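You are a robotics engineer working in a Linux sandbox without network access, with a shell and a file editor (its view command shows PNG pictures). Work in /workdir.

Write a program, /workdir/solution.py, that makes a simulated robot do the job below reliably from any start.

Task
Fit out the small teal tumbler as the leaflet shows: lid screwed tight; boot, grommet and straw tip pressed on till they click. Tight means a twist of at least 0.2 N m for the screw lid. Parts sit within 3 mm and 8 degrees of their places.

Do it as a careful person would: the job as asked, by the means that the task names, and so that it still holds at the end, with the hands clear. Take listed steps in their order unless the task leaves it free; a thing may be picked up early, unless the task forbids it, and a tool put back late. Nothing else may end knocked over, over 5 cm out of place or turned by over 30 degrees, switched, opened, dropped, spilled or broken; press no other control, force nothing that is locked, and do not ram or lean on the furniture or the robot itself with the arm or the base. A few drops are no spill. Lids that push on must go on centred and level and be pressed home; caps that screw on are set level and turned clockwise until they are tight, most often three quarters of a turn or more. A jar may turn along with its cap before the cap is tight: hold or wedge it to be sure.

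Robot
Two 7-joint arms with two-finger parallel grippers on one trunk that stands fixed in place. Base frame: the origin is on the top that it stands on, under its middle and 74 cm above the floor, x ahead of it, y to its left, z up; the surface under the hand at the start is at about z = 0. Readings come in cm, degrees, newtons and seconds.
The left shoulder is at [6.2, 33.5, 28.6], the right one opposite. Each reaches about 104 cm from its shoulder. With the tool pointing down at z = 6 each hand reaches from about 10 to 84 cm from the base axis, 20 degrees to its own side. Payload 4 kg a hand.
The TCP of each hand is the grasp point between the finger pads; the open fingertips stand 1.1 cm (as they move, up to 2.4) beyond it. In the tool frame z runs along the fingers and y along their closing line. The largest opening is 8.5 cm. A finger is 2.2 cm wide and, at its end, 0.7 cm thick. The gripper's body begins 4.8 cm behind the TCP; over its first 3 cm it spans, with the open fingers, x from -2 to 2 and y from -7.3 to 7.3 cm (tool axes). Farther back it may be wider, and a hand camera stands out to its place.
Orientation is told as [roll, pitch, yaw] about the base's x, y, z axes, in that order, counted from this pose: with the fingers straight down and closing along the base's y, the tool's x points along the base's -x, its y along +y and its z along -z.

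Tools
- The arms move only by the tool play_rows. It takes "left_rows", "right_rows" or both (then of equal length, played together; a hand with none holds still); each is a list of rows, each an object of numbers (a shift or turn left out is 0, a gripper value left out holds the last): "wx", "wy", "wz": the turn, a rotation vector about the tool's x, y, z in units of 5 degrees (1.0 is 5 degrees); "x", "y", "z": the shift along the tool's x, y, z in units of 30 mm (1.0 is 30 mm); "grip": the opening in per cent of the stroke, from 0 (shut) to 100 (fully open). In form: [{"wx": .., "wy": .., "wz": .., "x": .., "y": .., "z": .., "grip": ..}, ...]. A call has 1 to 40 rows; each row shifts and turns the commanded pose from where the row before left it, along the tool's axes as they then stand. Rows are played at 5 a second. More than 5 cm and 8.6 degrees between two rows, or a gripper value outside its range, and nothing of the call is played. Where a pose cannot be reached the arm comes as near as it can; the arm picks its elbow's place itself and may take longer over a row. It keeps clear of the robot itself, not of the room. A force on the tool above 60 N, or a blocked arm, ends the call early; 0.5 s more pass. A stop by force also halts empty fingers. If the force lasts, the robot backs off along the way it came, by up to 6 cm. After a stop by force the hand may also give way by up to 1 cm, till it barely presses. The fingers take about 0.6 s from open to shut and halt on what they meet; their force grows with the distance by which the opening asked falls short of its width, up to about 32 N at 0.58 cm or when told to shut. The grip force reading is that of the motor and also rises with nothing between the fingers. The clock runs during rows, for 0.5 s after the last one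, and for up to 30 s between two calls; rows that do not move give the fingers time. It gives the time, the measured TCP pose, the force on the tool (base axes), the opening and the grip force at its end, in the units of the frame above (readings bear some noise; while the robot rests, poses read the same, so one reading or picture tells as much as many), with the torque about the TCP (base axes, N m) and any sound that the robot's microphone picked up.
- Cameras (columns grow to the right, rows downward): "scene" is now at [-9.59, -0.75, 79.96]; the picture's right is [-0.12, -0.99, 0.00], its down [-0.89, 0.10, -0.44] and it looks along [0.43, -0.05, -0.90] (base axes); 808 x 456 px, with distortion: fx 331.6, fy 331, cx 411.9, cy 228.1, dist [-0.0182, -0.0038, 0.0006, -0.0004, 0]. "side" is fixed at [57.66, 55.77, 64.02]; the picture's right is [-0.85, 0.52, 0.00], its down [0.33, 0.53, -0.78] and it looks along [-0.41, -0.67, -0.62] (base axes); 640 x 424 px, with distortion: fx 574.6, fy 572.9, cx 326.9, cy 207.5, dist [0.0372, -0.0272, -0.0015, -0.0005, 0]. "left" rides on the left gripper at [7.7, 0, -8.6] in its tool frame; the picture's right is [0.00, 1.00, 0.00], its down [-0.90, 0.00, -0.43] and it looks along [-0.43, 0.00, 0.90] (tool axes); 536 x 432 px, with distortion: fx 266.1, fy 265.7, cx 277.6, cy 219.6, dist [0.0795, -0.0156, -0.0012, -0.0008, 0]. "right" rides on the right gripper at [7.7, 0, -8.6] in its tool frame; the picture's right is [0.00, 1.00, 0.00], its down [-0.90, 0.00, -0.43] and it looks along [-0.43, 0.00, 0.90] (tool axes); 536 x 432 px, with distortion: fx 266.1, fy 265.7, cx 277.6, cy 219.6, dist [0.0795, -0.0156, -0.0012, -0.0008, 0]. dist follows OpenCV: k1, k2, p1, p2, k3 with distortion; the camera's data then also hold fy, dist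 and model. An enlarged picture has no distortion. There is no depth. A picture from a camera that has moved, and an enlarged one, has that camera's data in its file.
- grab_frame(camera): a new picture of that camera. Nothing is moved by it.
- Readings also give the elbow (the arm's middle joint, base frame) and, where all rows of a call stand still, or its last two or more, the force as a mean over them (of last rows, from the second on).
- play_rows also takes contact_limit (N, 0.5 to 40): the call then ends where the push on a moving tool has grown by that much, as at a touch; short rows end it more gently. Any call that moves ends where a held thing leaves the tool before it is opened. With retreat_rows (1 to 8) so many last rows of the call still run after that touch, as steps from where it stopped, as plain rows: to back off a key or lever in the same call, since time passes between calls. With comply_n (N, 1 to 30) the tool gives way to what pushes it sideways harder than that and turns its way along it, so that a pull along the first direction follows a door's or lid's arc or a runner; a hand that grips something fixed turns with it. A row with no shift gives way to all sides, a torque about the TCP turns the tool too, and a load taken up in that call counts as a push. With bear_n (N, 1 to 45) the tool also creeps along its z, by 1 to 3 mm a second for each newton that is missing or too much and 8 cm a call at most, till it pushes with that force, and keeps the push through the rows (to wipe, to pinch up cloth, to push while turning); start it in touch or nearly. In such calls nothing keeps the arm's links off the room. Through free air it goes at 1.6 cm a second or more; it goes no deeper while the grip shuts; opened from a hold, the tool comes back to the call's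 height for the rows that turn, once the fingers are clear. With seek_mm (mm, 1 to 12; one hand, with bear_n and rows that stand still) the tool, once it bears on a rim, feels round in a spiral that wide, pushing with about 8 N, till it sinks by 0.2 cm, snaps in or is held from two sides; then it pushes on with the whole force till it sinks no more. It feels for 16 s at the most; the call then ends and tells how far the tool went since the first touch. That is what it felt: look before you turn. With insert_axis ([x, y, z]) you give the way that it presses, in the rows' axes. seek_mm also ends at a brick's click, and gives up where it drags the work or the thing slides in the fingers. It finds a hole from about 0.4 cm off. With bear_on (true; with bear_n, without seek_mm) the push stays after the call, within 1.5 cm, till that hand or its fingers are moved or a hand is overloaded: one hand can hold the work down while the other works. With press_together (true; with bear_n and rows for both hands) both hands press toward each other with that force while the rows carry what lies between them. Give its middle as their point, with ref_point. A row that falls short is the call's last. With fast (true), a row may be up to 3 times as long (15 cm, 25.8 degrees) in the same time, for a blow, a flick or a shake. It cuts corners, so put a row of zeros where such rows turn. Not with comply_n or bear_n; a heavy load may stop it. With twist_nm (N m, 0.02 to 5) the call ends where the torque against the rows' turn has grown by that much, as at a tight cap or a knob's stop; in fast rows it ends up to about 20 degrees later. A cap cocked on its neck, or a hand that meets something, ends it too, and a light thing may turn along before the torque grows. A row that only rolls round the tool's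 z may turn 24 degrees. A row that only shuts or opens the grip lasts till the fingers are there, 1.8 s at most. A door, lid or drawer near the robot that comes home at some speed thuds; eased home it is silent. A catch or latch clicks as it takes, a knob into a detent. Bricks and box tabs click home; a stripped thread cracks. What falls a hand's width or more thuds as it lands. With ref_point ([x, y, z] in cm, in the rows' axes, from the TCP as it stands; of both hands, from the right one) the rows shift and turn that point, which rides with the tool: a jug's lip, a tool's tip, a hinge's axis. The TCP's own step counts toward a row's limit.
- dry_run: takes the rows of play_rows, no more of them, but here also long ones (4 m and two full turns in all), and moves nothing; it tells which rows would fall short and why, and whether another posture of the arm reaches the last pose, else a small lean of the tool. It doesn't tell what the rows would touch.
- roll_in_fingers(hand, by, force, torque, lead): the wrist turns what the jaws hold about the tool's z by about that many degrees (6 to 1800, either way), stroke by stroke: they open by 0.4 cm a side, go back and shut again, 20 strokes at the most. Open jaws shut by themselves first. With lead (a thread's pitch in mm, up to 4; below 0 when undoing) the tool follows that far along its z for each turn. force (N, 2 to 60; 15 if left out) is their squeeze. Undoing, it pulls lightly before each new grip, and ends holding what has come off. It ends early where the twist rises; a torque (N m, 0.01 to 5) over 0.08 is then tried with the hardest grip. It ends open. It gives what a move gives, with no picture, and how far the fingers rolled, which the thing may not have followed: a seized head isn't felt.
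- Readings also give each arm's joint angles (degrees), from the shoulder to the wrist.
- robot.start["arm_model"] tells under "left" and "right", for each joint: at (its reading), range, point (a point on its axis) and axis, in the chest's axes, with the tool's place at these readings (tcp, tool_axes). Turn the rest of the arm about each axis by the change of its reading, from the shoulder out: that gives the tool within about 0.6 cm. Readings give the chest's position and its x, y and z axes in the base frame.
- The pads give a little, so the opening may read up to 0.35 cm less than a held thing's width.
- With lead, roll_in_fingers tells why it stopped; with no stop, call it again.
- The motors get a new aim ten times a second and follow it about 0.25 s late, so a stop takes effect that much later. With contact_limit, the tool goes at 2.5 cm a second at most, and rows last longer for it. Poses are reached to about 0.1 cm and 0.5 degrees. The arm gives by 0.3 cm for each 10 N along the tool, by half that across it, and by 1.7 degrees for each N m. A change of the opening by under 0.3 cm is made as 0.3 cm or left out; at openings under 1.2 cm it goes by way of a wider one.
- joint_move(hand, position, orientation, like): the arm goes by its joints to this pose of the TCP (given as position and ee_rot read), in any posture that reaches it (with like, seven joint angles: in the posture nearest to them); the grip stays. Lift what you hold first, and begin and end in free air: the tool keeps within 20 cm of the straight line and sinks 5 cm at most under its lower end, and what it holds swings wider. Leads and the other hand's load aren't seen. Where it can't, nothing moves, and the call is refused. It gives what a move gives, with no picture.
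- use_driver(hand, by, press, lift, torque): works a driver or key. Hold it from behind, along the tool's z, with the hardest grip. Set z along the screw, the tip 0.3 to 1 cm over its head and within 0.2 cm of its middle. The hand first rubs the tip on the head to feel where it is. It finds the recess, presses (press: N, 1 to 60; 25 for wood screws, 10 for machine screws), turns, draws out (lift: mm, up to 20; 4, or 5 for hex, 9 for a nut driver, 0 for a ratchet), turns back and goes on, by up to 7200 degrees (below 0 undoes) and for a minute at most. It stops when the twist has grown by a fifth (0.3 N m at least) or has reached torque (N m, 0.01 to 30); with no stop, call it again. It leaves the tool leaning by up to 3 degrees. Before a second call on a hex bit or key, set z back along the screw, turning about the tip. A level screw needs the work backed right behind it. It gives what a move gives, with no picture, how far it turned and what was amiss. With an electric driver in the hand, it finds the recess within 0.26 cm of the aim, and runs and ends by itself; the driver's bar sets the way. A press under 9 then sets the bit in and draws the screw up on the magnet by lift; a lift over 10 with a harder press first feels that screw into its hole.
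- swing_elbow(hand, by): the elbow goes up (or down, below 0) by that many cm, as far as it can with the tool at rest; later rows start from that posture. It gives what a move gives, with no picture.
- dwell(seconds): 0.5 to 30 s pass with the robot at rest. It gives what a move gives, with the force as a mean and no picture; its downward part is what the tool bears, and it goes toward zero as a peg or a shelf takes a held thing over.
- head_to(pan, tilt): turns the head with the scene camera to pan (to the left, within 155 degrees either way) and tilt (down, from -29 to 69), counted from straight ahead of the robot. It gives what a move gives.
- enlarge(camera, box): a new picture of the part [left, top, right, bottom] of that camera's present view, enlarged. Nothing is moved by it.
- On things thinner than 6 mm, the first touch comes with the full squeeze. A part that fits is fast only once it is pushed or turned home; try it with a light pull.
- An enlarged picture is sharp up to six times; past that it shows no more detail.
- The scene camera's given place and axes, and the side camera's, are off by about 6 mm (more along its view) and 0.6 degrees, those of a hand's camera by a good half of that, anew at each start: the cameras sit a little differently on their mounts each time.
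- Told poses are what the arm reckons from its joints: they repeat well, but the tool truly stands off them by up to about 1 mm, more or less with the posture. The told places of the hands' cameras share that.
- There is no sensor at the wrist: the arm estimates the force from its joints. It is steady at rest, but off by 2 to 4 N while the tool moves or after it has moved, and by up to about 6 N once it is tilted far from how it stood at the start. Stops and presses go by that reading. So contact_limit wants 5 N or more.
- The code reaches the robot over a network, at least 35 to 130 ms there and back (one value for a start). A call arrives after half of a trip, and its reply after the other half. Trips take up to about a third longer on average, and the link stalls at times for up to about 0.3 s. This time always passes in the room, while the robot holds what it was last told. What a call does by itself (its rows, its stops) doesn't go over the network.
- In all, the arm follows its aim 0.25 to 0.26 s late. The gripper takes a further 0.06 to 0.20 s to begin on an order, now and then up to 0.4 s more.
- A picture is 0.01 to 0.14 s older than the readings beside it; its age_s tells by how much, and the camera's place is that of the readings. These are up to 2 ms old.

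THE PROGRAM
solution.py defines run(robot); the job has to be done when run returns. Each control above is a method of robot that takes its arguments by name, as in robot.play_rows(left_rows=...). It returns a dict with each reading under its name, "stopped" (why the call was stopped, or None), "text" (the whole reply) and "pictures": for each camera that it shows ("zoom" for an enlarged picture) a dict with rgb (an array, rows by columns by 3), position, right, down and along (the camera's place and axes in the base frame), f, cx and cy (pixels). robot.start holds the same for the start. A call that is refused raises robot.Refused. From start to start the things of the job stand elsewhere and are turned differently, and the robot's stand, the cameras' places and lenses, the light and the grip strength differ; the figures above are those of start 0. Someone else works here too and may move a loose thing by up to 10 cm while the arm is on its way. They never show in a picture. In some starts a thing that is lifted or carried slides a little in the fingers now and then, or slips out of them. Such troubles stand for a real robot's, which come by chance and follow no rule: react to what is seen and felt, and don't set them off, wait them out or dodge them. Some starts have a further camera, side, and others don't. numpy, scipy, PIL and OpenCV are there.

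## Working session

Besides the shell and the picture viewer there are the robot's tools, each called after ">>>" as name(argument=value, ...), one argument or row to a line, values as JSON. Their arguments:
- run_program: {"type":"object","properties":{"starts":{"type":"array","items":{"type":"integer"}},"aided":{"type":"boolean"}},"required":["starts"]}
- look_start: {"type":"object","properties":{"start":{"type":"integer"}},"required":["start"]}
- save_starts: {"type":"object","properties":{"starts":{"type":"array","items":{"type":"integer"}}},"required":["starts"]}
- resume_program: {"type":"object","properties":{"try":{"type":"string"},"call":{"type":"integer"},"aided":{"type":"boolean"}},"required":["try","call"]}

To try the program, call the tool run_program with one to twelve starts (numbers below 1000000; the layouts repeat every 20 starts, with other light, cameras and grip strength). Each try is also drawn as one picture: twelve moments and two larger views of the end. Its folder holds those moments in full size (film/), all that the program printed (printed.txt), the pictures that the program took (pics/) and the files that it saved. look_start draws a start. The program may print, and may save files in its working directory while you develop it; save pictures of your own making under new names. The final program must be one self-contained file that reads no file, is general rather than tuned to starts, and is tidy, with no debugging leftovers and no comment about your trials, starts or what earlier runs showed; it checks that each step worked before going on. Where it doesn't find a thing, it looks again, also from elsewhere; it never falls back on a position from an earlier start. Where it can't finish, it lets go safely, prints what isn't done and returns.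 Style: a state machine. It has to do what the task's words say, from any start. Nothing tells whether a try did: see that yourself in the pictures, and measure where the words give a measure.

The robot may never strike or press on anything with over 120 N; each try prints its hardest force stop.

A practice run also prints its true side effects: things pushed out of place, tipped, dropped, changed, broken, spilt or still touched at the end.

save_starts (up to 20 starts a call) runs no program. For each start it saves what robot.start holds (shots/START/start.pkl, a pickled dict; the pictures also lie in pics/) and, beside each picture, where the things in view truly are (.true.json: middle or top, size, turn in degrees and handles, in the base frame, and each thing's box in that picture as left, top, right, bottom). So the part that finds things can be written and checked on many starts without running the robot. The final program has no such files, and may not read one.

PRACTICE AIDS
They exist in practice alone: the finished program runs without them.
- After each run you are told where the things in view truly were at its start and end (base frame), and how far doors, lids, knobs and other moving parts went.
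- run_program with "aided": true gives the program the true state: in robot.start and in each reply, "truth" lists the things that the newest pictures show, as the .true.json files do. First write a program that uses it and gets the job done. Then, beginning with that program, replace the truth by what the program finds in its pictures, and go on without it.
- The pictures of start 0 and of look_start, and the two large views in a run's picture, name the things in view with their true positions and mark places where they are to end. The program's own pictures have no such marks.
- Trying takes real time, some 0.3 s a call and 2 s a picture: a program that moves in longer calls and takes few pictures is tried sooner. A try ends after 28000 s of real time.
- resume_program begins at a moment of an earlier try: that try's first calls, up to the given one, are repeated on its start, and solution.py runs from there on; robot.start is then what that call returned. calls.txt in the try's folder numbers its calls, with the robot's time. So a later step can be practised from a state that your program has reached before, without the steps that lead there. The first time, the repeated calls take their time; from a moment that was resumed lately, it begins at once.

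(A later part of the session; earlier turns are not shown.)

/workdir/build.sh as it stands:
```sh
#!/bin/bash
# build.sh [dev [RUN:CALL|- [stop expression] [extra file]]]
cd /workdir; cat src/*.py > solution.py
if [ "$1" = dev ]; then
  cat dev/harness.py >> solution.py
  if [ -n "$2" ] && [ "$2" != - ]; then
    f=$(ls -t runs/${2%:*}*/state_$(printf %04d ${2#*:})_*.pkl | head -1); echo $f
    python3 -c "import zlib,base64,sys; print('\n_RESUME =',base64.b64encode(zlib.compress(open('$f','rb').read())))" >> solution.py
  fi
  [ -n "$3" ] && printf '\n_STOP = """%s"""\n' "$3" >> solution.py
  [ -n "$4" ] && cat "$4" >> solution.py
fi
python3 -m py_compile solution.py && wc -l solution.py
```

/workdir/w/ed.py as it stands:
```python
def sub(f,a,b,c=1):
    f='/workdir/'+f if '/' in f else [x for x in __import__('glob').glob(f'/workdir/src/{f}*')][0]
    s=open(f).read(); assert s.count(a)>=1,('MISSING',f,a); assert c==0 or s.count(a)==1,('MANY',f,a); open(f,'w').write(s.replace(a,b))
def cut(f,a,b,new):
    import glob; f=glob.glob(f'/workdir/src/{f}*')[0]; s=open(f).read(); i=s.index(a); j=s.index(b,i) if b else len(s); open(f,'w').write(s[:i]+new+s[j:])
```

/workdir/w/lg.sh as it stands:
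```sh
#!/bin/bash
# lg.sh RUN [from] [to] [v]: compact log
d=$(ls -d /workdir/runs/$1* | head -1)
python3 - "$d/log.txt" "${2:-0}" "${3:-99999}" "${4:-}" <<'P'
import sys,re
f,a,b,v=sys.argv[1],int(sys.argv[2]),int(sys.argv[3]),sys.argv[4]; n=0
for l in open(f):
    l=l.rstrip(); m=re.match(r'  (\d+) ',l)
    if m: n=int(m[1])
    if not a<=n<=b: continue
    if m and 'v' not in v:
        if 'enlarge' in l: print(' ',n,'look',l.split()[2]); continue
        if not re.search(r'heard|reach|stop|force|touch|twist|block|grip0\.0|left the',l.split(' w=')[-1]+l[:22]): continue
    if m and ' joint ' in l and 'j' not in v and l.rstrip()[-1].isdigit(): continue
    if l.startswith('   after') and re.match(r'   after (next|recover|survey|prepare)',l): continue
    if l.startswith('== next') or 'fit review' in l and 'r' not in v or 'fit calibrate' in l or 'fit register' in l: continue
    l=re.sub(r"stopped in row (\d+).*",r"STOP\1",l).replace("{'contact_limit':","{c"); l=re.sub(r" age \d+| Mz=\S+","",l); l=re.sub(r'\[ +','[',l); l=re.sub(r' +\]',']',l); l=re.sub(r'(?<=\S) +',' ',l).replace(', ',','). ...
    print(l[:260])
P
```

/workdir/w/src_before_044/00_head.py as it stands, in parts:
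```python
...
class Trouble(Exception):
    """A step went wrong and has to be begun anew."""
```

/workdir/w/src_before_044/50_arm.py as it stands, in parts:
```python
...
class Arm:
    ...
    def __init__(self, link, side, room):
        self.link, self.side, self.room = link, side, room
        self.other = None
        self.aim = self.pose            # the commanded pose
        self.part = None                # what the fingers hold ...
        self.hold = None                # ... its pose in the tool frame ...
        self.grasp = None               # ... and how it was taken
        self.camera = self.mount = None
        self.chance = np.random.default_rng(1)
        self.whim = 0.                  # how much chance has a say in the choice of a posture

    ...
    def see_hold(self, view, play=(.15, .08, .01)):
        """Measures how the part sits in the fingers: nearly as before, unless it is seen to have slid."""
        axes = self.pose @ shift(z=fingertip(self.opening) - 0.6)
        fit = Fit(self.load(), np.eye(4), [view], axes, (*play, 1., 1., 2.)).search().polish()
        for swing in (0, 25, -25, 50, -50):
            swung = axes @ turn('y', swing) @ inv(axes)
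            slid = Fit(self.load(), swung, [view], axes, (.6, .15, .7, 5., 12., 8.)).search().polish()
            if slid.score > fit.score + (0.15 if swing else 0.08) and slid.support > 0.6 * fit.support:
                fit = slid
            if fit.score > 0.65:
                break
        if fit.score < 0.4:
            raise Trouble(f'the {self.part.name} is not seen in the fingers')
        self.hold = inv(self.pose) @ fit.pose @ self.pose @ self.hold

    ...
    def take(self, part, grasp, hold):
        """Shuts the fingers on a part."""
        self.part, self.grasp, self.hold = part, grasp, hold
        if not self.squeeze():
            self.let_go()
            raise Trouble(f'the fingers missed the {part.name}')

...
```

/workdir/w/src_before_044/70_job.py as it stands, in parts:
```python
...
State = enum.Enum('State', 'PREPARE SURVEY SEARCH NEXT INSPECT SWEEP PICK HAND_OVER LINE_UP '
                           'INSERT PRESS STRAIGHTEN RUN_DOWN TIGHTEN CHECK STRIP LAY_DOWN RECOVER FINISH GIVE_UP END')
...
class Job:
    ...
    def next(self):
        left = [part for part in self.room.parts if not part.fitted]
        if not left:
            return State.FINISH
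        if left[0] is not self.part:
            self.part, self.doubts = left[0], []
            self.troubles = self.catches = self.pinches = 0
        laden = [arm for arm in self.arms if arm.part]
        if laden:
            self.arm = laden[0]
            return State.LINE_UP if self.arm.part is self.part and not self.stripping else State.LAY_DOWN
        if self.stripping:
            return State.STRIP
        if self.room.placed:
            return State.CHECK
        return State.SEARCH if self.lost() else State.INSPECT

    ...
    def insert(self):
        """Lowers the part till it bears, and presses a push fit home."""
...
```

View /workdir/w/m.png

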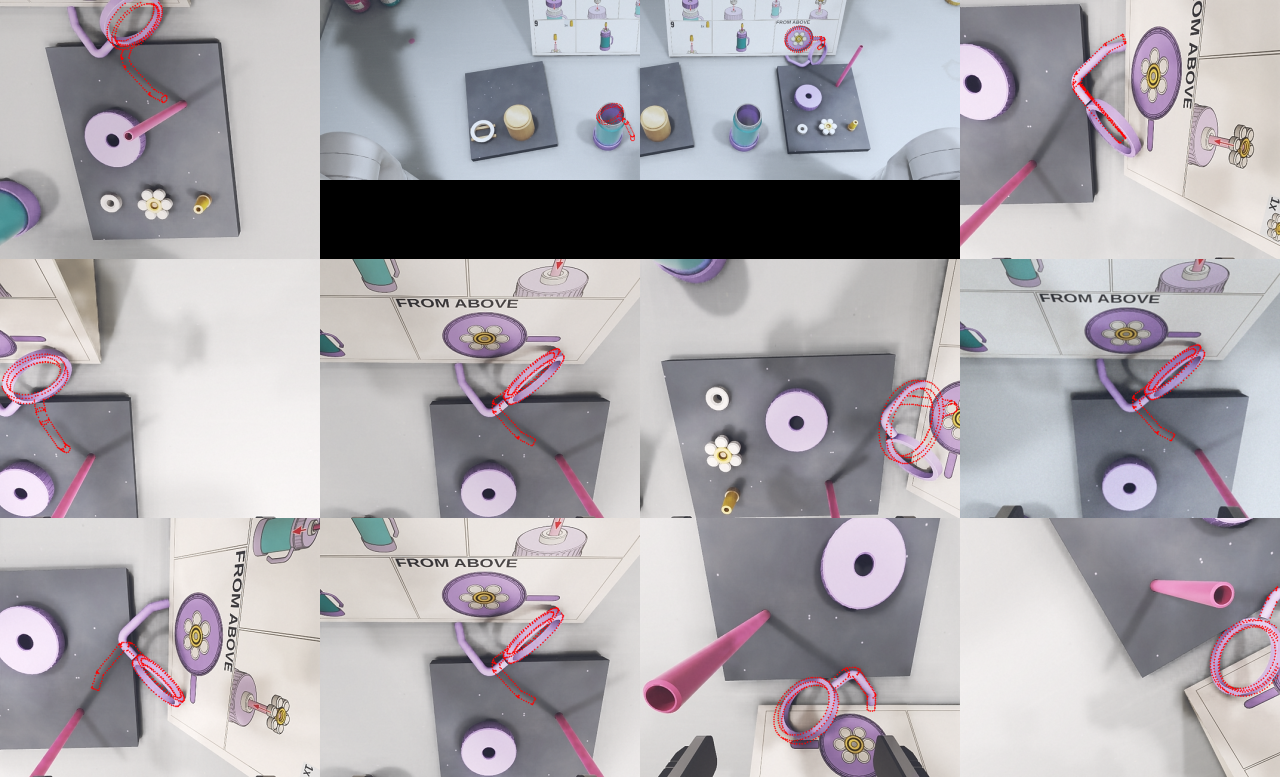

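```bash
cd /workdir; cat > w/e3.py <<'E'
import sys; sys.path.insert(0,'/workdir/w')
from ed import *
sub('50',"""        self.camera = self.mount = None
""","""        self.misses = 0                 # looks that did not show it in the fingers
        self.camera = self.mount = None
""")
sub('50',"""        if fit.score < 0.4:
            raise Trouble(f'the {self.part.name} is not seen in the fingers')""","""        if fit.score < 0.4:
            self.misses += 1
            raise Trouble(f'the {self.part.name} is not seen in the fingers')""")
sub('50',"self.part, self.grasp, self.hold = part, grasp, hold","self.part, self.grasp, self.hold, self.misses = part, grasp, hold, 0")
sub('70',"""            self.arm = laden[0]
            return State.LINE_UP if self.arm.part is self.part and not self.stripping else State.LAY_DOWN""","""            self.arm = arm = laden[0]
            return State.LINE_UP if arm.part is self.part and arm.misses < 2 and not self.stripping else State.LAY_DOWN""")
E
python3 w/e3.py; ls runs/043_start465/state_010[5-9]* runs/043_start476/state_057*; ./build.sh dev 043_start465:108
```

```text
runs/043_start465/state_0105_recover.pkl
runs/043_start465/state_0108_survey.pkl
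runs/043_start476/state_0576_recover.pkl
runs/043_start476/state_0579_survey.pkl
runs/043_start465/state_0108_survey.pkl
2642 solution.py
```

>>> resume_program(
  try="043_start465",
  call=108,
  aided=true,
)

```text
start 465: the program ran to its end; ended at 1003 s after 428 calls; force stops 0; side effects: none; picture: runs/046_start465/film.png
truly, at the start (base frame, cm): silicone boot middle [23.6, -3.1, 1.3], turned -78.0 degrees; ring handle middle [22.9, 13.4, 5.9], turned -89.0 degrees; seal ring middle [23.1, 23.3, 2.9], turned -89.0 degrees; drinking straw middle [32.5, -26.0, 9.1], turned -98.0 degrees; daisy topper middle [22.2, -20.0, 3.2], turned -98.0 degrees; small teal tumbler middle [32.0, 22.1, 4.6], turned -40.0 degrees; screw lid middle [34.2, -13.4, 2.8], turned 58.0 degrees; straw grommet middle [23.0, -14.5, 2.0], turned -98.0 degrees; straw tip middle [21.4, -25.4, 3.9], turned -98.0 degrees; tumbler leaflet middle [53.7, -3.3, 13.3], turned -85.0 degrees; mica tub middle [61.5, -62.0, 3.5], turned -74.0 degrees; cup parts board middle [28.8, 17.2, 4.6], turned -89.0 degrees; lid parts board middle [28.2, -20.8, 1.7], turned -98.0 degrees
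truly, at the end (base frame, cm): silicone boot middle [23.7, -3.3, 1.3], turned -122.0 degrees; ring handle middle [22.4, -3.7, 8.4], turned -166.0 degrees; seal ring middle [23.7, -3.3, 12.9], turned -164.0 degrees; drinking straw middle [23.8, -3.3, 10.1], turned -117.0 degrees; daisy topper middle [23.7, -3.4, 15.3], turned -105.0 degrees; small teal tumbler middle [23.7, -3.3, 6.8], turned 104.0 degrees; screw lid middle [23.7, -3.3, 12.8], turned -45.0 degrees; straw grommet middle [23.7, -3.3, 14.0], turned -121.0 degrees; straw tip middle [23.7, -3.4, 19.3], turned -93.0 degrees
[141] handle: the right arm was stopped: stopped (right hand): the held thing left the tool; the commanded pose is now the measured one
[160] handle: it is not where it was seen
[536] The tumbler is fitted out.
cpu 194
```

```bash
cd /workdir; w/lg.sh 046_start465 118 215 | grep -E '^(==|!!)|handle at|T\[|fit see_hold' | cut -c1-170 | head -60; ./build.sh dev 043_start476:579
```

```text
     survey 0.70 handle at [18.38 2.4 3.58] err [-0.02 -0.1 0.08] tilt 118.1/118
== inspect handle [118]
     look_for 0.77 handle at [18.21 2.37 3.7] err [-0.19 -0.13 0.2] tilt 116.7/118
   after inspect cpu 12.4: handle at [18.23 2.37 3.62] err [-0.17 -0.13 0.12] tilt 116.9/118
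== pick handle [124]
  138 r grip0.0 t=269.5 p=[17.17,5.39,4.82] r=[-6.1,3.5,-89.9] F=[-0.3,2.0,0.3] w=6.25 T[18.3,2.6,3.6]/120 T[23.6,-3.2,6.8]/0
   after pick cpu 0.7: handle at [17.21 3.67 7.58] err [-0.09 -0.03 -0.02] tilt 116.2/120
== hand_over handle [139]
     fit see_hold score 0.55 shown 0.69 step [0.02 -0.11 -0.] [0.7 -1.91 -0.68]
     fit see_hold score 0.55 shown 0.69 step [-0. -0.13 0.04] [0.4 -2.01 -0.91]
     fit see_hold score 0.20 shown 0.74 step [0.3 0.02 0.13] [1.41 -20.17 -1.6]
     fit see_hold score 0.29 shown 0.63 step [-0.17 -0.14 0.08] [-1.93 10.86 -3.35]
     fit see_hold score 0.20 shown 0.30 step [1.13 0.07 1.17] [1.47 -12.11 -3.32]
     fit see_hold score 0.13 shown 0.58 step [0.5 0.07 -0.32] [-3.9 18.92 1.97]
  141 r joint t=279.4 p=[14.07,5.83,13.05] r=[-24.9,12.8,-93.9] F=[1.0,1.5,1.8] w=1.11 T[12.1,14.5,3.4]/179 T[23.6,-3.2,6.8]/0 stopped (right hand): the held thing left t
   after hand_over cpu 4.4: handle at [14.56 3.31 11.25] err [2.46 -11.19 7.85] tilt 105.7/179
!! handle: the right arm was stopped: stopped (right hand): the held thing left the tool; the commanded pose is now the measured one
== recover handle [141]
  143 r grip0.0 t=281.1 p=[14.06,5.79,13.0] r=[-24.7,12.6,-93.9] F=[0.8,1.0,-0.3] w=0.0 T[12.1,14.4,3.3]/180 T[23.6,-3.2,6.8]/0
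== survey handle [144]
     survey 0.33 handle at [33.05 -29.91 4.15] err [20.95 -44.31 0.85] tilt 90.4/180
== inspect handle [154]
     look_for 0.23 handle at [35.49 -25.67 4.32] err [23.39 -40.07 1.02] tilt 90.0/180
     look_for 0.37 handle at [29.34 -24.2 4.19] err [17.24 -38.6 0.89] tilt 89.4/180
!! handle: it is not where it was seen
== recover handle [160]
== survey handle [162]
== search handle [173]
     look_for 0.87 handle at [11.94 14.21 3.5] err [-0.16 -0.19 0.2] tilt 179.3/180
   after search cpu 10.3: handle at [11.94 14.21 3.5] err [-0.16 -0.19 0.2] tilt 179.3/180
== inspect handle [178]
     look_for 0.83 handle at [11.93 14.3 3.48] err [-0.17 -0.1 0.18] tilt 179.5/180
   after inspect cpu 5.5: handle at [11.93 14.3 3.48] err [-0.17 -0.1 0.18] tilt 179.5/180
== pick handle [181]
  194 r grip0.0 t=429.7 p=[11.43,15.57,2.21] r=[0.1,0.3,134.8] F=[-0.8,2.7,1.2] w=6.29 T[12.0,14.4,3.3]/180 T[23.6,-3.2,6.8]/0
   after pick cpu 0.8: handle at [12.17 14.46 7.51] err [0.07 0.06 0.21] tilt 179.6/180
== hand_over handle [195]
     fit see_hold score 0.65 shown 1.00 step [0.03 0.1 0.01] [-0.4 0.6 -0.18]
     fit see_hold score 0.71 shown 1.00 step [-0.02 0.08 0.11] [-0.29 -0.19 0.17]
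     fit see_hold score 0.46 shown 1.00 step [0.08 0.14 -0.1] [0.67 -21.88 -1.06]
     fit see_hold score 0.19 shown 1.00 step [-0.87 0.03 1.21] [-4.67 22.63 0.81]
     fit see_hold score 0.15 shown 0.57 step [0.42 0.31 -0.35] [0.79 5.72 7.77]
     fit see_hold score 0.33 shown 0.85 step [0.77 0.08 0.6] [4.2 -15.18 -3.84]
     fit see_hold score 0.82 shown 1.00 step [-0.14 0.11 0.28] [0.59 -1. 0.3]
     fit see_hold score 0.68 shown 1.00 step [-0.14 0.11 0.32] [0.85 -2.65 2.13]
  208 l grip0.0 t=459.1 p=[36.08,-2.75,27.01] r=[-86.6,-22.7,-4.0] F=[2.3,1.5,4.4] w=6.29 T[36.1,-7.2,26.0]/95 T[23.6,-3.2,6.8]/0
   after hand_over cpu 4.4: handle at [36.07 -7.06 26.09] err [-0.03 0.14 0.09] tilt 94.6/95
== line_up handle [210]
runs/043_start476/state_0579_survey.pkl
2642 solution.py
```

>>> resume_program(
  try="043_start476",
  call=579,
  aided=true,
)

```text
start 476: the program ran to its end; ended at 1852 s after 489 calls; force stops 0; side effects: none; picture: runs/047_start476/film.png
truly, at the start (base frame, cm): silicone boot middle [25.0, -3.6, 1.3], turned -81.0 degrees; ring handle middle [22.5, 19.9, 5.9], turned -117.0 degrees; seal ring middle [27.4, 28.6, 2.9], turned -117.0 degrees; drinking straw middle [33.2, -23.3, 9.1], turned -89.0 degrees; daisy topper middle [22.2, -19.0, 3.2], turned -89.0 degrees; small teal tumbler middle [33.3, 14.3, 4.6], turned -22.0 degrees; screw lid middle [34.2, -11.9, 2.8], turned 17.0 degrees; straw grommet middle [22.1, -13.5, 2.0], turned -89.0 degrees; straw tip middle [22.3, -24.5, 3.9], turned -89.0 degrees; tumbler leaflet middle [56.4, -4.4, 13.3], turned -92.0 degrees; cup parts board middle [29.5, 20.6, 4.6], turned -117.0 degrees; lid parts board middle [28.2, -18.9, 1.7], turned -89.0 degrees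; mica tub middle [61.5, -62.0, 3.5], turned -75.0 degrees
truly, at the end (base frame, cm): silicone boot middle [25.5, -3.3, 1.3], turned -127.0 degrees; ring handle middle [24.1, -2.9, 8.4], turned 166.0 degrees; seal ring middle [25.5, -3.3, 12.9], turned 155.0 degrees; drinking straw middle [25.4, -3.3, 10.1], turned 150.0 degrees; daisy topper middle [25.5, -3.3, 15.3], turned -74.0 degrees; small teal tumbler middle [25.5, -3.3, 6.8], turned 0.0 degrees; screw lid middle [25.5, -3.3, 12.8], turned -101.0 degrees; straw grommet middle [25.5, -3.3, 14.0], turned -150.0 degrees; straw tip middle [25.4, -3.3, 19.4], turned -109.0 degrees
[613] tip: the straw is not where it was
[632] tip: the straw is not where it was
[714] tip: it does not click
[746] daisy: it has moved
[781] straw: it has moved
[802] straw: it is not seen in its place
[808] straw: it is not seen in its place
[837] straw: the fingers missed the straw
[917] daisy: the daisy is not seen in the fingers
[940] daisy: it is not seen in its place
[948] daisy: it is not seen in its place
[1068] The tumbler is fitted out.
cpu 187
```

```bash
cd /workdir; w/lg.sh 047_start476 590 950 | grep -vE 'fit (<gen|settled)|survey 0|== (recover|survey)|look scene' | cut -c1-170 | head -150
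```

```text
== inspect tip [590]
  596 look left
     fit look_for:tip score 0.85 shown 1.00 step [-0.35 0.29 0.55] [0.08 0.26 -3.57]
     look_for 0.80 tip at [22.81 -24.49 3.81] err [-0.09 0.01 -0.29] tilt 30.5/31
  597 look left
     fit look_for:tip score 0.93 shown 1.00 step [0.14 0.07 0.37] [0.18 0.75 -3.18]
     look_for 0.83 tip at [22.94 -24.42 4.15] err [0.04 0.08 0.05] tilt 31.1/31
   after inspect cpu 2.4: tip at [22.94 -24.42 4.15] err [0.04 0.08 0.05] tilt 31.1/31
== pick tip [597]
  605 look right
     fit pick:tip score 0.90 shown 1.00 step [0.07 -0.12 -0.] [-0.09 0.05 0.06]
  608 r grip0.0 t=1077.2 p=[23.96,-24.79,5.79] r=[-27.9,15.1,-76.7] F=[-1.4,0.3,3.7] w=1.3 T[23.0,-24.5,4.0]/32 T[25.4,-3.5,6.8]/0
   after pick cpu 0.7: tip at [23.04 -24.54 8.12] err [0.04 -0.14 0.12] tilt 31.1/32
== line_up tip [609]
  613 look right
     fit see_hold score 0.72 shown 0.78 step [-0. 0.14 0.] [0.89 -0.53 0.04]
     fit see_hold score 0.72 shown 0.77 step [-0.08 0.14 0.12] [1.03 0.16 0.1]
     fit cup_shift score 0.65 shown 0.24 step [0.18 0.01 -0.] [-0. 0. -0.]
     fit see_lean score 0.25 shown 0.32 step [-0. -0. -0.] [2.59 -4.28 0.]
   after line_up cpu 0.3: tip at [25.48 -3.47 24.78] err [0.08 -0.07 0.08] tilt 1.1/1
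!! tip: the straw is not where it was
  615 r grip0.0 t=1086.8 p=[25.4,-3.54,26.7] r=[-0.1,0.1,-60.1] F=[-0.3,0.3,-2.5] w=1.3 T[25.4,-3.4,24.7]/1 T[25.4,-3.5,6.8]/0
  622 look left
  623 look right
== line_up tip [625]
  630 look right
     fit see_hold score 0.78 shown 0.96 step [0.08 -0.12 0.] [-0.03 -0.5 -0.08]
     fit see_hold score 0.80 shown 0.97 step [-0.03 -0.11 0.16] [-0.03 0.51 -0.06]
     fit cup_shift score 0.73 shown 0.24 step [-0.09 0.02 -0.] [0. -0. -0.]
     fit see_lean score 0.31 shown 0.32 step [0. 0. -0.] [2.38 0.73 0.]
     held tip at [25.78 -3.58 24.82] err [0.08 -0.08 0.12] tilt 1.3/1 | top daisy at [25.53 -3.6 15.25] err [0.13 0. -0.05] tilt 0.0/0
  632 look right
     fit see_hold score 0.80 shown 0.92 step [0. -0.01 0.] [-0.03 0.14 -0.]
     fit see_hold score 0.83 shown 0.94 step [-0.09 -0.01 0.14] [-0.02 1.07 -0.02]
     fit cup_shift score 0.73 shown 0.19 step [-0.02 0.01 -0.] [0. -0. -0.]
     fit see_lean score 0.26 shown 0.30 step [0. -0.01 -0.] [4.59 4.01 0.]
   after line_up cpu 0.6: tip at [25.46 -3.62 21.5] err [0.06 -0.12 0.1] tilt 1.2/1
!! tip: the straw is not where it was
  634 r grip0.0 t=1117.5 p=[25.38,-3.56,23.45] r=[0.1,0.1,150.2] F=[1.6,1.3,2.7] w=1.3 T[25.4,-3.5,21.4]/1 T[25.4,-3.5,6.8]/0
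  642 look left
  643 look right
== line_up tip [645]
  650 look right
     fit see_hold score 0.62 shown 0.76 step [-0.05 0.13 0.] [-0.07 0.04 0.14]
     fit see_hold score 0.63 shown 0.77 step [-0.15 0.13 0.13] [-0.2 0.93 0.67]
     fit see_hold score 0.63 shown 0.77 step [-0.15 0.13 0.13] [-0.06 -24. 0.6]
     fit see_hold score 0.64 shown 0.77 step [-0.14 0.13 0.12] [-0.37 25.87 0.72]
     fit see_hold score 0.59 shown 0.30 step [-0.82 0.15 -0.28] [-1.11 -13.18 2.69]
     fit see_hold score 0.62 shown 0.78 step [-0.04 0.14 0.11] [-0.83 -21.02 -2.79]
     fit cup_shift score 0.76 shown 0.26 step [0.11 0.1 -0.] [0. -0. 0.]
     fit see_lean score 0.31 shown 0.32 step [-0. -0. 0.] [-0.97 -0.01 -0.]
     held tip at [25.66 -3.56 24.82] err [0.16 -0.06 0.12] tilt 1.2/1 | top daisy at [25.62 -3.54 15.25] err [0.22 0.06 -0.05] tilt 0.0/0
  652 look right
     fit see_hold score 0.70 shown 0.80 step [-0.02 -0.03 0.] [-0.04 0.34 0.]
     fit see_hold score 0.71 shown 0.80 step [-0.08 -0.02 0.09] [-0.02 0.91 -0.02]
     fit cup_shift score 0.75 shown 0.21 step [-0.01 -0.02 0.] [0. -0. 0.]
     fit see_lean score 0.30 shown 0.31 step [-0. 0. -0.] [-4.11 -1.31 -0.]
     held tip at [25.58 -3.5 21.51] err [0.18 -0. 0.11] tilt 0.9/1 | top daisy at [25.61 -3.56 15.25] err [0.21 0.04 -0.05] tilt 0.0/0
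   after line_up cpu 0.7: tip at [25.58 -3.5 21.51] err [0.18 -0. 0.11] tilt 0.9/1
== insert tip [652]
   after insert cpu 0.1: tip at [25.59 -3.54 19.81] err [-0.01 -0.34 2.71] tilt 0.0/0
== check tip [683]
  686 look right
     fit cup_shift score 0.72 shown 0.72 step [0.06 0.14 -0.] [0. -0.02 0.]
     fit see_lean score 0.17 shown 0.32 step [0. 0. -0.] [-7.07 1.63 -0.]
     look_on_cup tip at [25.73 -2.71 18.73] err [0.13 0.49 1.63] tilt 3.4/0
   after check cpu 0.7: tip at [25.73 -2.71 18.73] err [0.13 0.49 1.63] tilt 3.4/0
== press tip [686]
  687 r grip0.0 t=1186.6 p=[25.59,-3.52,29.12] r=[0.2,0.2,-90.1] F=[-0.1,2.9,-1.9] w=0.0 T[25.6,-3.2,17.1]/0 T[25.5,-3.4,6.8]/0
   after press cpu 0.1: tip at [25.73 -2.71 18.73] err [0.03 0.39 1.63] tilt 3.4/0
!! tip: it does not click
  723 look left
  724 look right
== strip tip [726]
   after strip cpu 0.0: tip at [25.67 -4.07 18.73] err [-0.03 -0.97 1.63] tilt 3.4/0
== pick tip [726]
  731 look right
     fit pick:tip score 0.62 shown 0.97 step [0.43 0.72 -1.01] [-4.27 -3.04 0.01]
  734 r grip0.0 t=1248.9 p=[26.06,-3.29,19.64] r=[1.2,1.3,164.7] F=[1.0,2.1,-0.5] w=0.83 T[25.6,-3.1,17.1]/2 T[25.5,-3.3,6.8]/0
   after pick cpu 0.5: tip at [26.12 -3.33 21.65] err [0.52 -0.13 0.65] tilt 1.9/2
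== lay_down tip [735]
  738 r n18 t=1259.0 p=[39.93,-0.05,3.83] r=[-0.3,0.1,164.9] F=[0.4,1.3,-1.0] w=0.83 T[39.4,0.2,1.3]/2 T[25.5,-3.3,6.8]/0 {c 6.0} STOP16
  739 r n5 t=1260.2 p=[39.93,-0.01,3.79] r=[0.1,0.2,164.9] F=[0.7,0.3,-0.9] w=0.83 T[39.5,0.2,1.3]/1 T[25.5,-3.3,6.8]/0 {c 6.0} STOP3
   after lay_down cpu 0.3: tip at [39.99 -0.01 1.9] err [0.49 -0.21 0.6] tilt 0.4/0
== strip tip [741]
   after strip cpu 0.0: daisy at [25.54 -3.37 15.25] err [0.04 -0.07 -0.05] tilt 0.0/0
== pick daisy [741]
  746 look right
     fit pick:daisy score 0.25 shown 0.87 step [0.04 -0.04 0.11] [-0.87 -0.57 -1.64]
   after pick cpu 0.5: daisy at [25.54 -3.37 15.25] err [0.04 -0.07 -0.05] tilt 0.0/0
!! daisy: it has moved
  757 look left
  758 look right
== strip daisy [760]
   after strip cpu 0.0: daisy at [25.61 -3.42 15.25] err [0.11 -0.12 -0.05] tilt 0.0/0
== pick daisy [760]
  766 look right
     fit pick:daisy score 0.79 shown 0.85 step [-0.02 0.1 0.] [-0.09 0.33 -10.56]
  769 r grip0.0 t=1311.3 p=[25.65,-3.33,16.98] r=[0.1,0.4,42.6] F=[-0.9,1.4,0.9] w=2.52 T[25.5,-3.3,15.3]/0 T[25.5,-3.3,6.8]/0
   after pick cpu 0.5: daisy at [25.57 -3.33 22.56] err [0.07 -0.03 -0.04] tilt 0.3/0
== lay_down daisy [771]
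  774 r n18 t=1324.6 p=[16.99,7.86,2.3] r=[0.0,0.0,45.1] F=[0.1,2.0,0.2] w=3.35 T[16.9,7.8,0.6]/0 T[25.5,-3.3,6.8]/0 {c 6.0} STOP18
  775 r n3 t=1325.8 p=[16.98,7.85,2.3] r=[0.0,0.0,45.1] F=[0.4,1.7,0.1] w=3.35 T[16.9,7.8,0.6]/0 T[25.5,-3.3,6.8]/0 {c 6.0} STOP3
   after lay_down cpu 0.4: daisy at [16.94 7.87 0.59] err [0.04 0.07 -0.01] tilt 0.1/0
== strip daisy [777]
   after strip cpu 0.0: straw at [25.62 -3.47 10.1] err [-5.98 5.83 8.] tilt 179.5/101
== pick straw [777]
  781 look right
     fit pick:straw score 0.28 shown 0.36 step [-0.4 -0.36 -0.16] [0.03 -5.05 0.04]
   after pick cpu 0.6: straw at [25.62 -3.47 10.1] err [-5.98 5.83 8.] tilt 179.5/101
!! straw: it has moved
  790 look left
  791 look right
== check straw [793]
  798 look right
     fit cup_shift score 0.74 shown 0.72 step [0.06 0.12 -0.01] [0.02 -0.01 0.]
     fit see_lean score 0.15 shown 0.37 step [-0. 0. -0.] [-3.09 -2.22 -0.]
  802 look right
     fit cup_shift score 0.80 shown 0.83 step [-0.05 0.01 -0.] [-0. 0. -0.]
     look_on_cup straw: none
!! straw: it is not seen in its place
   after check cpu 2.5: straw at [25.67 -3.33 10.1] err [-5.93 5.97 8.] tilt 179.5/101
== check straw [802]
  805 look right
     fit cup_shift score 0.82 shown 0.72 step [-0.09 -0.01 -0.] [-0.01 0.01 -0.]
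     fit see_lean score 0.14 shown 0.36 step [0. -0. -0.] [2.92 -2.13 0.]
  808 look right
     fit cup_shift score 0.81 shown 0.82 step [0.03 0.01 -0.] [0. 0.01 0.]
     look_on_cup straw: none
!! straw: it is not seen in its place
   after check cpu 2.4: straw: none
  815 look left
  816 look right
== inspect straw [818]
  824 look left
     fit look_for:straw score 0.70 shown 0.90 step [-0.06 0.23 -0.08] [0.01 0. -10.56]
     look_for 0.73 straw at [32.19 -9.72 3.9] err [0.59 -0.42 1.8] tilt 78.0/101
   after inspect cpu 2.3: straw at [32.24 -9.74 4.02] err [0.64 -0.44 1.92] tilt 77.3/101
== pick straw [824]
  833 look right
     fit pick:straw score 0.40 shown 1.00 step [0.03 0.17 -0.] [0.63 -0.49 2.34]
     fit pick:straw score 0.45 shown 0.96 step [-0.05 0.19 -0.25] [1.17 -0.57 2.13]
  836 r grip0.0 t=1437.1 p=[32.64,-10.22,5.67] r=[-14.3,-5.6,-88.1] F=[1.7,4.3,0.2] w=0.0 T[31.6,-9.3,2.1]/101 T[25.5,-3.3,6.8]/0
   after pick cpu 0.8: straw at [32.19 -9.55 3.77] err [0.59 -0.25 1.67] tilt 76.1/101
!! straw: the fingers missed the straw
  847 look left
  848 look right
== inspect straw [850]
  855 look right
     fit look_for:straw score 0.57 shown 1.00 step [0.16 0.04 -0.06] [-0.01 -0. -9.53]
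```

```bash
cd /workdir; w/lg.sh 043_start476 388 560 | grep -vE 'fit (<gen|settled)|survey 0.[0-9]+ (tip|daisy)|== (recover|survey)|look scene' | cut -c1-170 | head -120
```

```text
  389 l grip0.0 t=691.1 p=[33.14,-23.35,18.02] r=[-0.1,0.1,-165.6] F=[-0.7,0.3,0.4] w=0.79 T[33.2,-23.3,9.1]/0 T[25.4,-3.5,6.8]/0
   after pick cpu 0.3: straw at [33.19 -23.28 13.14] err [-0.11 0.02 0.04] tilt 0.0/0
== line_up straw [390]
  391 l joint t=695.5 p=[31.84,-16.99,28.69] r=[0.8,0.2,-153.7] F=[-0.6,-0.5,3.8] w=0.0 T[32.3,-9.7,4.2]/114 T[25.4,-3.5,6.8]/0 stopped (left hand): the held thing left t
!! FORCED DROP straw [31.84 -16.99 28.69]
  393 l grip0.0 t=697.8 p=[31.74,-16.97,28.14] r=[0.1,0.0,-153.7] F=[0.6,-0.8,0.4] w=0.0 T[31.9,-9.5,2.1]/101 T[25.4,-3.5,6.8]/0
   after line_up cpu 0.1: straw at [31.75 -16.96 19.23] err [-0.15 -7.46 17.13] tilt 0.2/101
!! straw: the left arm was stopped: the held thing left the tool (forced)
  394 l grip0.0 t=698.6 p=[31.74,-16.97,28.14] r=[0.1,0.0,-153.7] F=[0.7,-0.9,0.3] w=0.0 T[31.9,-9.5,2.1]/101 T[25.4,-3.5,6.8]/0
  404 look left
  405 look right
     survey 0.61 straw at [31.19 -12.13 2.23] err [-0.71 -2.63 0.13] tilt 91.5/101
== inspect straw [407]
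  412 look right
     fit look_for:straw score 0.59 shown 0.49 step [0.25 0.78 -0.53] [0.1 -0.03 -4.6]
     look_for 0.93 straw at [31.84 -9.85 2.28] err [-0.06 -0.35 0.18] tilt 97.3/101
   after inspect cpu 2.8: straw at [31.84 -9.85 2.28] err [-0.06 -0.35 0.18] tilt 97.3/101
== pick straw [412]
  415 look right
     fit pick:straw score 0.94 shown 0.84 step [-0.03 -0.07 0.] [-0.93 0.26 -0.46]
  418 r grip0.0 t=745.6 p=[30.6,-13.32,5.0] r=[0.1,-8.1,-109.7] F=[1.0,3.3,-0.9] w=0.76 T[31.9,-9.5,2.1]/101 T[25.4,-3.5,6.8]/0
   after pick cpu 0.8: straw at [31.84 -9.82 6.37] err [-0.16 -0.32 0.17] tilt 98.1/101
== hand_over straw [419]
  420 look right
     fit see_hold score 0.60 shown 0.66 step [-0.04 0.11 -0.] [-0.1 -0.57 0.06]
     fit see_hold score 0.61 shown 0.64 step [0.2 0.11 -0.04] [-0.74 -2.3 0.01]
     fit see_hold score 0.49 shown 0.65 step [0.05 0.11 0.29] [-0.7 -21.2 0.35]
     fit see_hold score 0.65 shown 0.69 step [0.63 0.1 0.57] [-0.61 9.62 -0.64]
     fit see_hold score 0.53 shown 0.83 step [1.05 0.09 1.03] [-0.01 0.99 1.89]
     fit see_hold score 0.49 shown 0.69 step [-0.41 0.19 0.6] [-2.43 -8.31 0.5]
  428 look left
     fit see_hold score 0.84 shown 0.81 step [0.41 0.06 0.21] [0.01 -2.17 -0.26]
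     fit see_hold score 0.84 shown 0.78 step [0.51 -0.04 0.14] [0.28 -2.33 -0.02]
  431 l grip0.0 t=772.2 p=[33.79,3.28,27.27] r=[-19.0,21.8,58.8] F=[0.5,2.0,-1.3] w=0.79 T[34.6,-1.2,19.5]/29 T[25.4,-3.5,6.8]/0
   after hand_over cpu 4.5: straw at [34.63 -0.93 19.4] err [0.03 0.17 -0.1] tilt 28.4/29
== line_up straw [433]
  440 look left
     fit see_hold score 0.64 shown 0.90 step [0.15 0.01 0.] [0.03 -0.55 -0.]
     fit see_hold score 0.68 shown 0.92 step [-0.43 -0.07 0.78] [-0.17 0.79 -0.18]
     fit see_hold score 0.42 shown 0.92 step [0.08 -0.03 0.12] [-0.35 -24.23 -0.01]
     fit see_hold score 0.60 shown 0.90 step [-0.27 -0.05 0.43] [0.09 22.13 -0.07]
     fit see_hold score 0.20 shown 0.58 step [-0.02 -0.03 -0.04] [-2.31 -5.72 3.71]
     fit see_hold score 0.19 shown 0.94 step [-0.27 -0.08 -0.08] [0.6 14.65 1.]
     fit cup_shift score 0.68 shown 0.68 step [-0.28 0.14 -0.] [0. -0. -0.]
     held straw at [25.53 -3.65 28.1] err [-0.17 0.05 0.1] tilt 0.9/1 | top grommet at [25.24 -3.4 13.96] err [-0.16 0.1 -0.04] tilt 0.0/0
  442 look left
     fit cup_shift score 0.85 shown 0.81 step [0.02 0.01 -0.] [0.03 0.04 0.]
     held straw at [25.26 -3.46 24.89] err [-0.14 0.14 0.09] tilt 0.9/1 | top grommet at [25.26 -3.39 13.96] err [-0.14 0.11 -0.04] tilt 0.0/0
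   after line_up cpu 0.8: straw at [25.26 -3.46 24.89] err [-0.14 0.14 0.09] tilt 0.9/1
== insert straw [442]
  448 l n7 t=803.0 p=[25.23,-3.48,19.16] r=[-0.1,0.1,90.0] F=[0.3,1.0,-0.7] w=0.76 T[25.3,-3.6,10.1]/1 T[25.4,-3.6,6.8]/0 {c 6.0} STOP6
  449 l n4 t=804.2 p=[25.25,-3.49,19.15] r=[0.0,0.1,90.0] F=[0.2,0.8,-0.7] w=0.76 T[25.3,-3.6,10.1]/1 T[25.4,-3.6,6.8]/0 {c 6.0} STOP3
   after insert cpu 0.0: straw at [25.26 -3.39 10.1] err [-0.14 0.11 0.] tilt 0.0/0
== check straw [451]
  454 look left
     fit cup_shift score 0.76 shown 0.68 step [0.08 -0.01 -0.] [0.01 0.01 0.]
     fit see_lean score 0.64 shown 0.37 step [-0. 0. -0.] [-0.64 0.61 0.]
  457 look left
     fit cup_shift score 0.80 shown 0.81 step [-0.01 0.02 -0.] [0.03 0.01 0.]
     look_on_cup straw at [25.22 -3.52 9.71] err [-0.18 -0.02 -0.39] tilt 2.9/0
   after check cpu 2.1: straw at [25.22 -3.52 10.09] err [-0.18 -0.02 -0.01] tilt 2.9/0
== straighten straw [457]
  461 look left
     fit cup_shift score 0.73 shown 0.54 step [0.01 0.02 0.] [0.01 0.02 0.]
  463 look left
     fit cup_shift score 0.79 shown 0.50 step [0.14 -0.05 0.] [0.01 -0. -0.]
  467 l grip0.0 t=828.1 p=[25.43,-3.47,18.04] r=[-0.2,0.0,-45.0] F=[-0.8,-0.8,-0.7] w=0.79 T[25.4,-3.5,10.1]/0 T[25.4,-3.6,6.8]/0
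  472 l grip0.0 t=835.6 p=[25.37,-3.42,18.04] r=[0.0,-0.1,45.0] F=[0.0,0.1,-0.6] w=0.79 T[25.4,-3.5,10.1]/0 T[25.4,-3.6,6.8]/0
   after straighten cpu 0.4: straw at [25.49 -3.43 10.1] err [0.09 0.07 0.] tilt 0.0/0
== check straw [474]
  479 look left
     fit cup_shift score 0.77 shown 0.70 step [-0.16 -0.09 0.] [0.01 0.01 -0.]
     fit see_lean score 0.70 shown 0.37 step [-0. 0. -0.] [-0.34 -0.77 -0.]
  487 look right
     fit cup_shift score 0.78 shown 0.82 step [0.19 -0.04 -0.] [0. 0.01 0.]
     look_on_cup straw at [25.44 -3.59 9.78] err [0.04 -0.09 -0.32] tilt 2.4/0
   after check cpu 2.1: straw at [25.44 -3.59 10.09] err [0.04 -0.09 -0.01] tilt 2.4/0
== straighten straw [487]
  491 look right
     fit cup_shift score 0.74 shown 0.59 step [0.23 -0.05 -0.] [0. 0. 0.]
  493 look right
     fit cup_shift score 0.79 shown 0.65 step [0. -0.09 -0.01] [0.01 -0.03 -0.]
  497 r grip0.0 t=877.5 p=[25.52,-3.59,18.06] r=[-0.2,0.0,-75.0] F=[1.1,2.3,-1.2] w=0.79 T[25.4,-3.5,10.1]/0 T[25.4,-3.6,6.8]/0
  502 r grip0.0 t=885.0 p=[25.52,-3.67,18.05] r=[0.0,-0.1,15.0] F=[1.7,1.5,-0.3] w=0.79 T[25.4,-3.6,10.1]/0 T[25.4,-3.6,6.8]/0
   after straighten cpu 0.5: straw at [25.56 -3.65 10.1] err [0.16 -0.05 0.] tilt 0.0/0
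== check straw [504]
  508 look right
     fit cup_shift score 0.75 shown 0.72 step [0.01 0.06 -0.] [0.02 -0.02 0.]
     fit see_lean score 0.81 shown 0.37 step [-0.01 -0.01 -0.] [0.32 0.03 -0.]
  512 look right
     fit cup_shift score 0.78 shown 0.84 step [-0.06 0.01 -0.] [0.01 0.01 0.]
     look_on_cup straw at [25.56 -3.58 10.06] err [0.16 0.02 -0.04] tilt 0.4/0
   after check cpu 2.0: straw at [25.56 -3.58 10.1] err [0.16 0.02 -0.] tilt 0.4/0
== inspect daisy [512]
  516 look right
     fit look_for:daisy score 0.78 shown 1.00 step [0.09 -0.07 0.06] [0.03 0. 0.15]
     look_for 0.78 daisy at [22.25 -18.99 3.21] err [0.05 0.01 0.01] tilt 0.0/0
  517 look right
     fit look_for:daisy score 0.86 shown 1.00 step [0.01 0.01 -0.01] [-0. 0.19 0.16]
     look_for 0.85 daisy at [22.26 -18.98 3.2] err [0.06 0.02 0.] tilt 0.2/0
   after inspect cpu 9.2: daisy at [22.28 -18.97 3.17] err [0.08 0.03 -0.03] tilt 0.0/0
== pick daisy [517]
  526 look left
     fit pick:daisy score 0.79 shown 1.00 step [-0.21 0.13 0.] [0. 0. -0.33]
  529 l grip0.0 t=936.7 p=[22.07,-18.85,4.88] r=[0.1,-0.2,90.6] F=[-0.7,0.4,-0.7] w=3.53 T[22.2,-19.0,3.2]/2 T[25.4,-3.6,6.8]/0
   after pick cpu 0.5: daisy at [22.03 -18.83 7.16] err [-0.07 0.17 -0.04] tilt 0.0/2
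== line_up daisy [530]
  534 look left
     fit see_hold score 0.74 shown 0.99 step [-0.02 -0.02 -0.] [-1.38 -0.52 -0.29]
     fit see_hold score 0.73 shown 0.99 step [0. -0.02 -0.04] [-1.74 -0.33 -0.41]
     fit cup_shift score 0.66 shown 0.38 step [-0.26 0.14 0.] [0. 0. -0.]
     fit see_lean score 0.65 shown 0.36 step [-0. -0. -0.] [-0.8 -0.36 -0.]
     held daisy at [25.59 -3.55 24.04] err [-0.11 0.15 -0.06] tilt 1.6/2 | top straw at [25.32 -3.5 10.1] err [-0.08 0.1 -0.] tilt 0.5/0
  536 look left
     fit see_hold score 0.74 shown 0.97 step [0.03 -0.02 -0.] [-0.2 0.14 -0.05]
     fit see_hold score 0.74 shown 0.97 step [0.04 -0.02 -0.02] [-0.25 0.25 -0.07]
     fit cup_shift score 0.70 shown 0.38 step [0.03 -0.02 0.] [0. 0. 0.]
     fit see_lean score 0.67 shown 0.37 step [-0.01 -0. -0.] [-0.01 0.04 -0.]
     held daisy at [25.31 -3.43 24.04] err [-0.09 0.17 0.04] tilt 1.5/2 | top straw at [25.34 -3.52 10.1] err [-0.06 0.08 -0.] tilt 0.5/0
   after line_up cpu 0.7: daisy at [25.31 -3.43 24.04] err [-0.09 0.17 0.04] tilt 1.5/2
```

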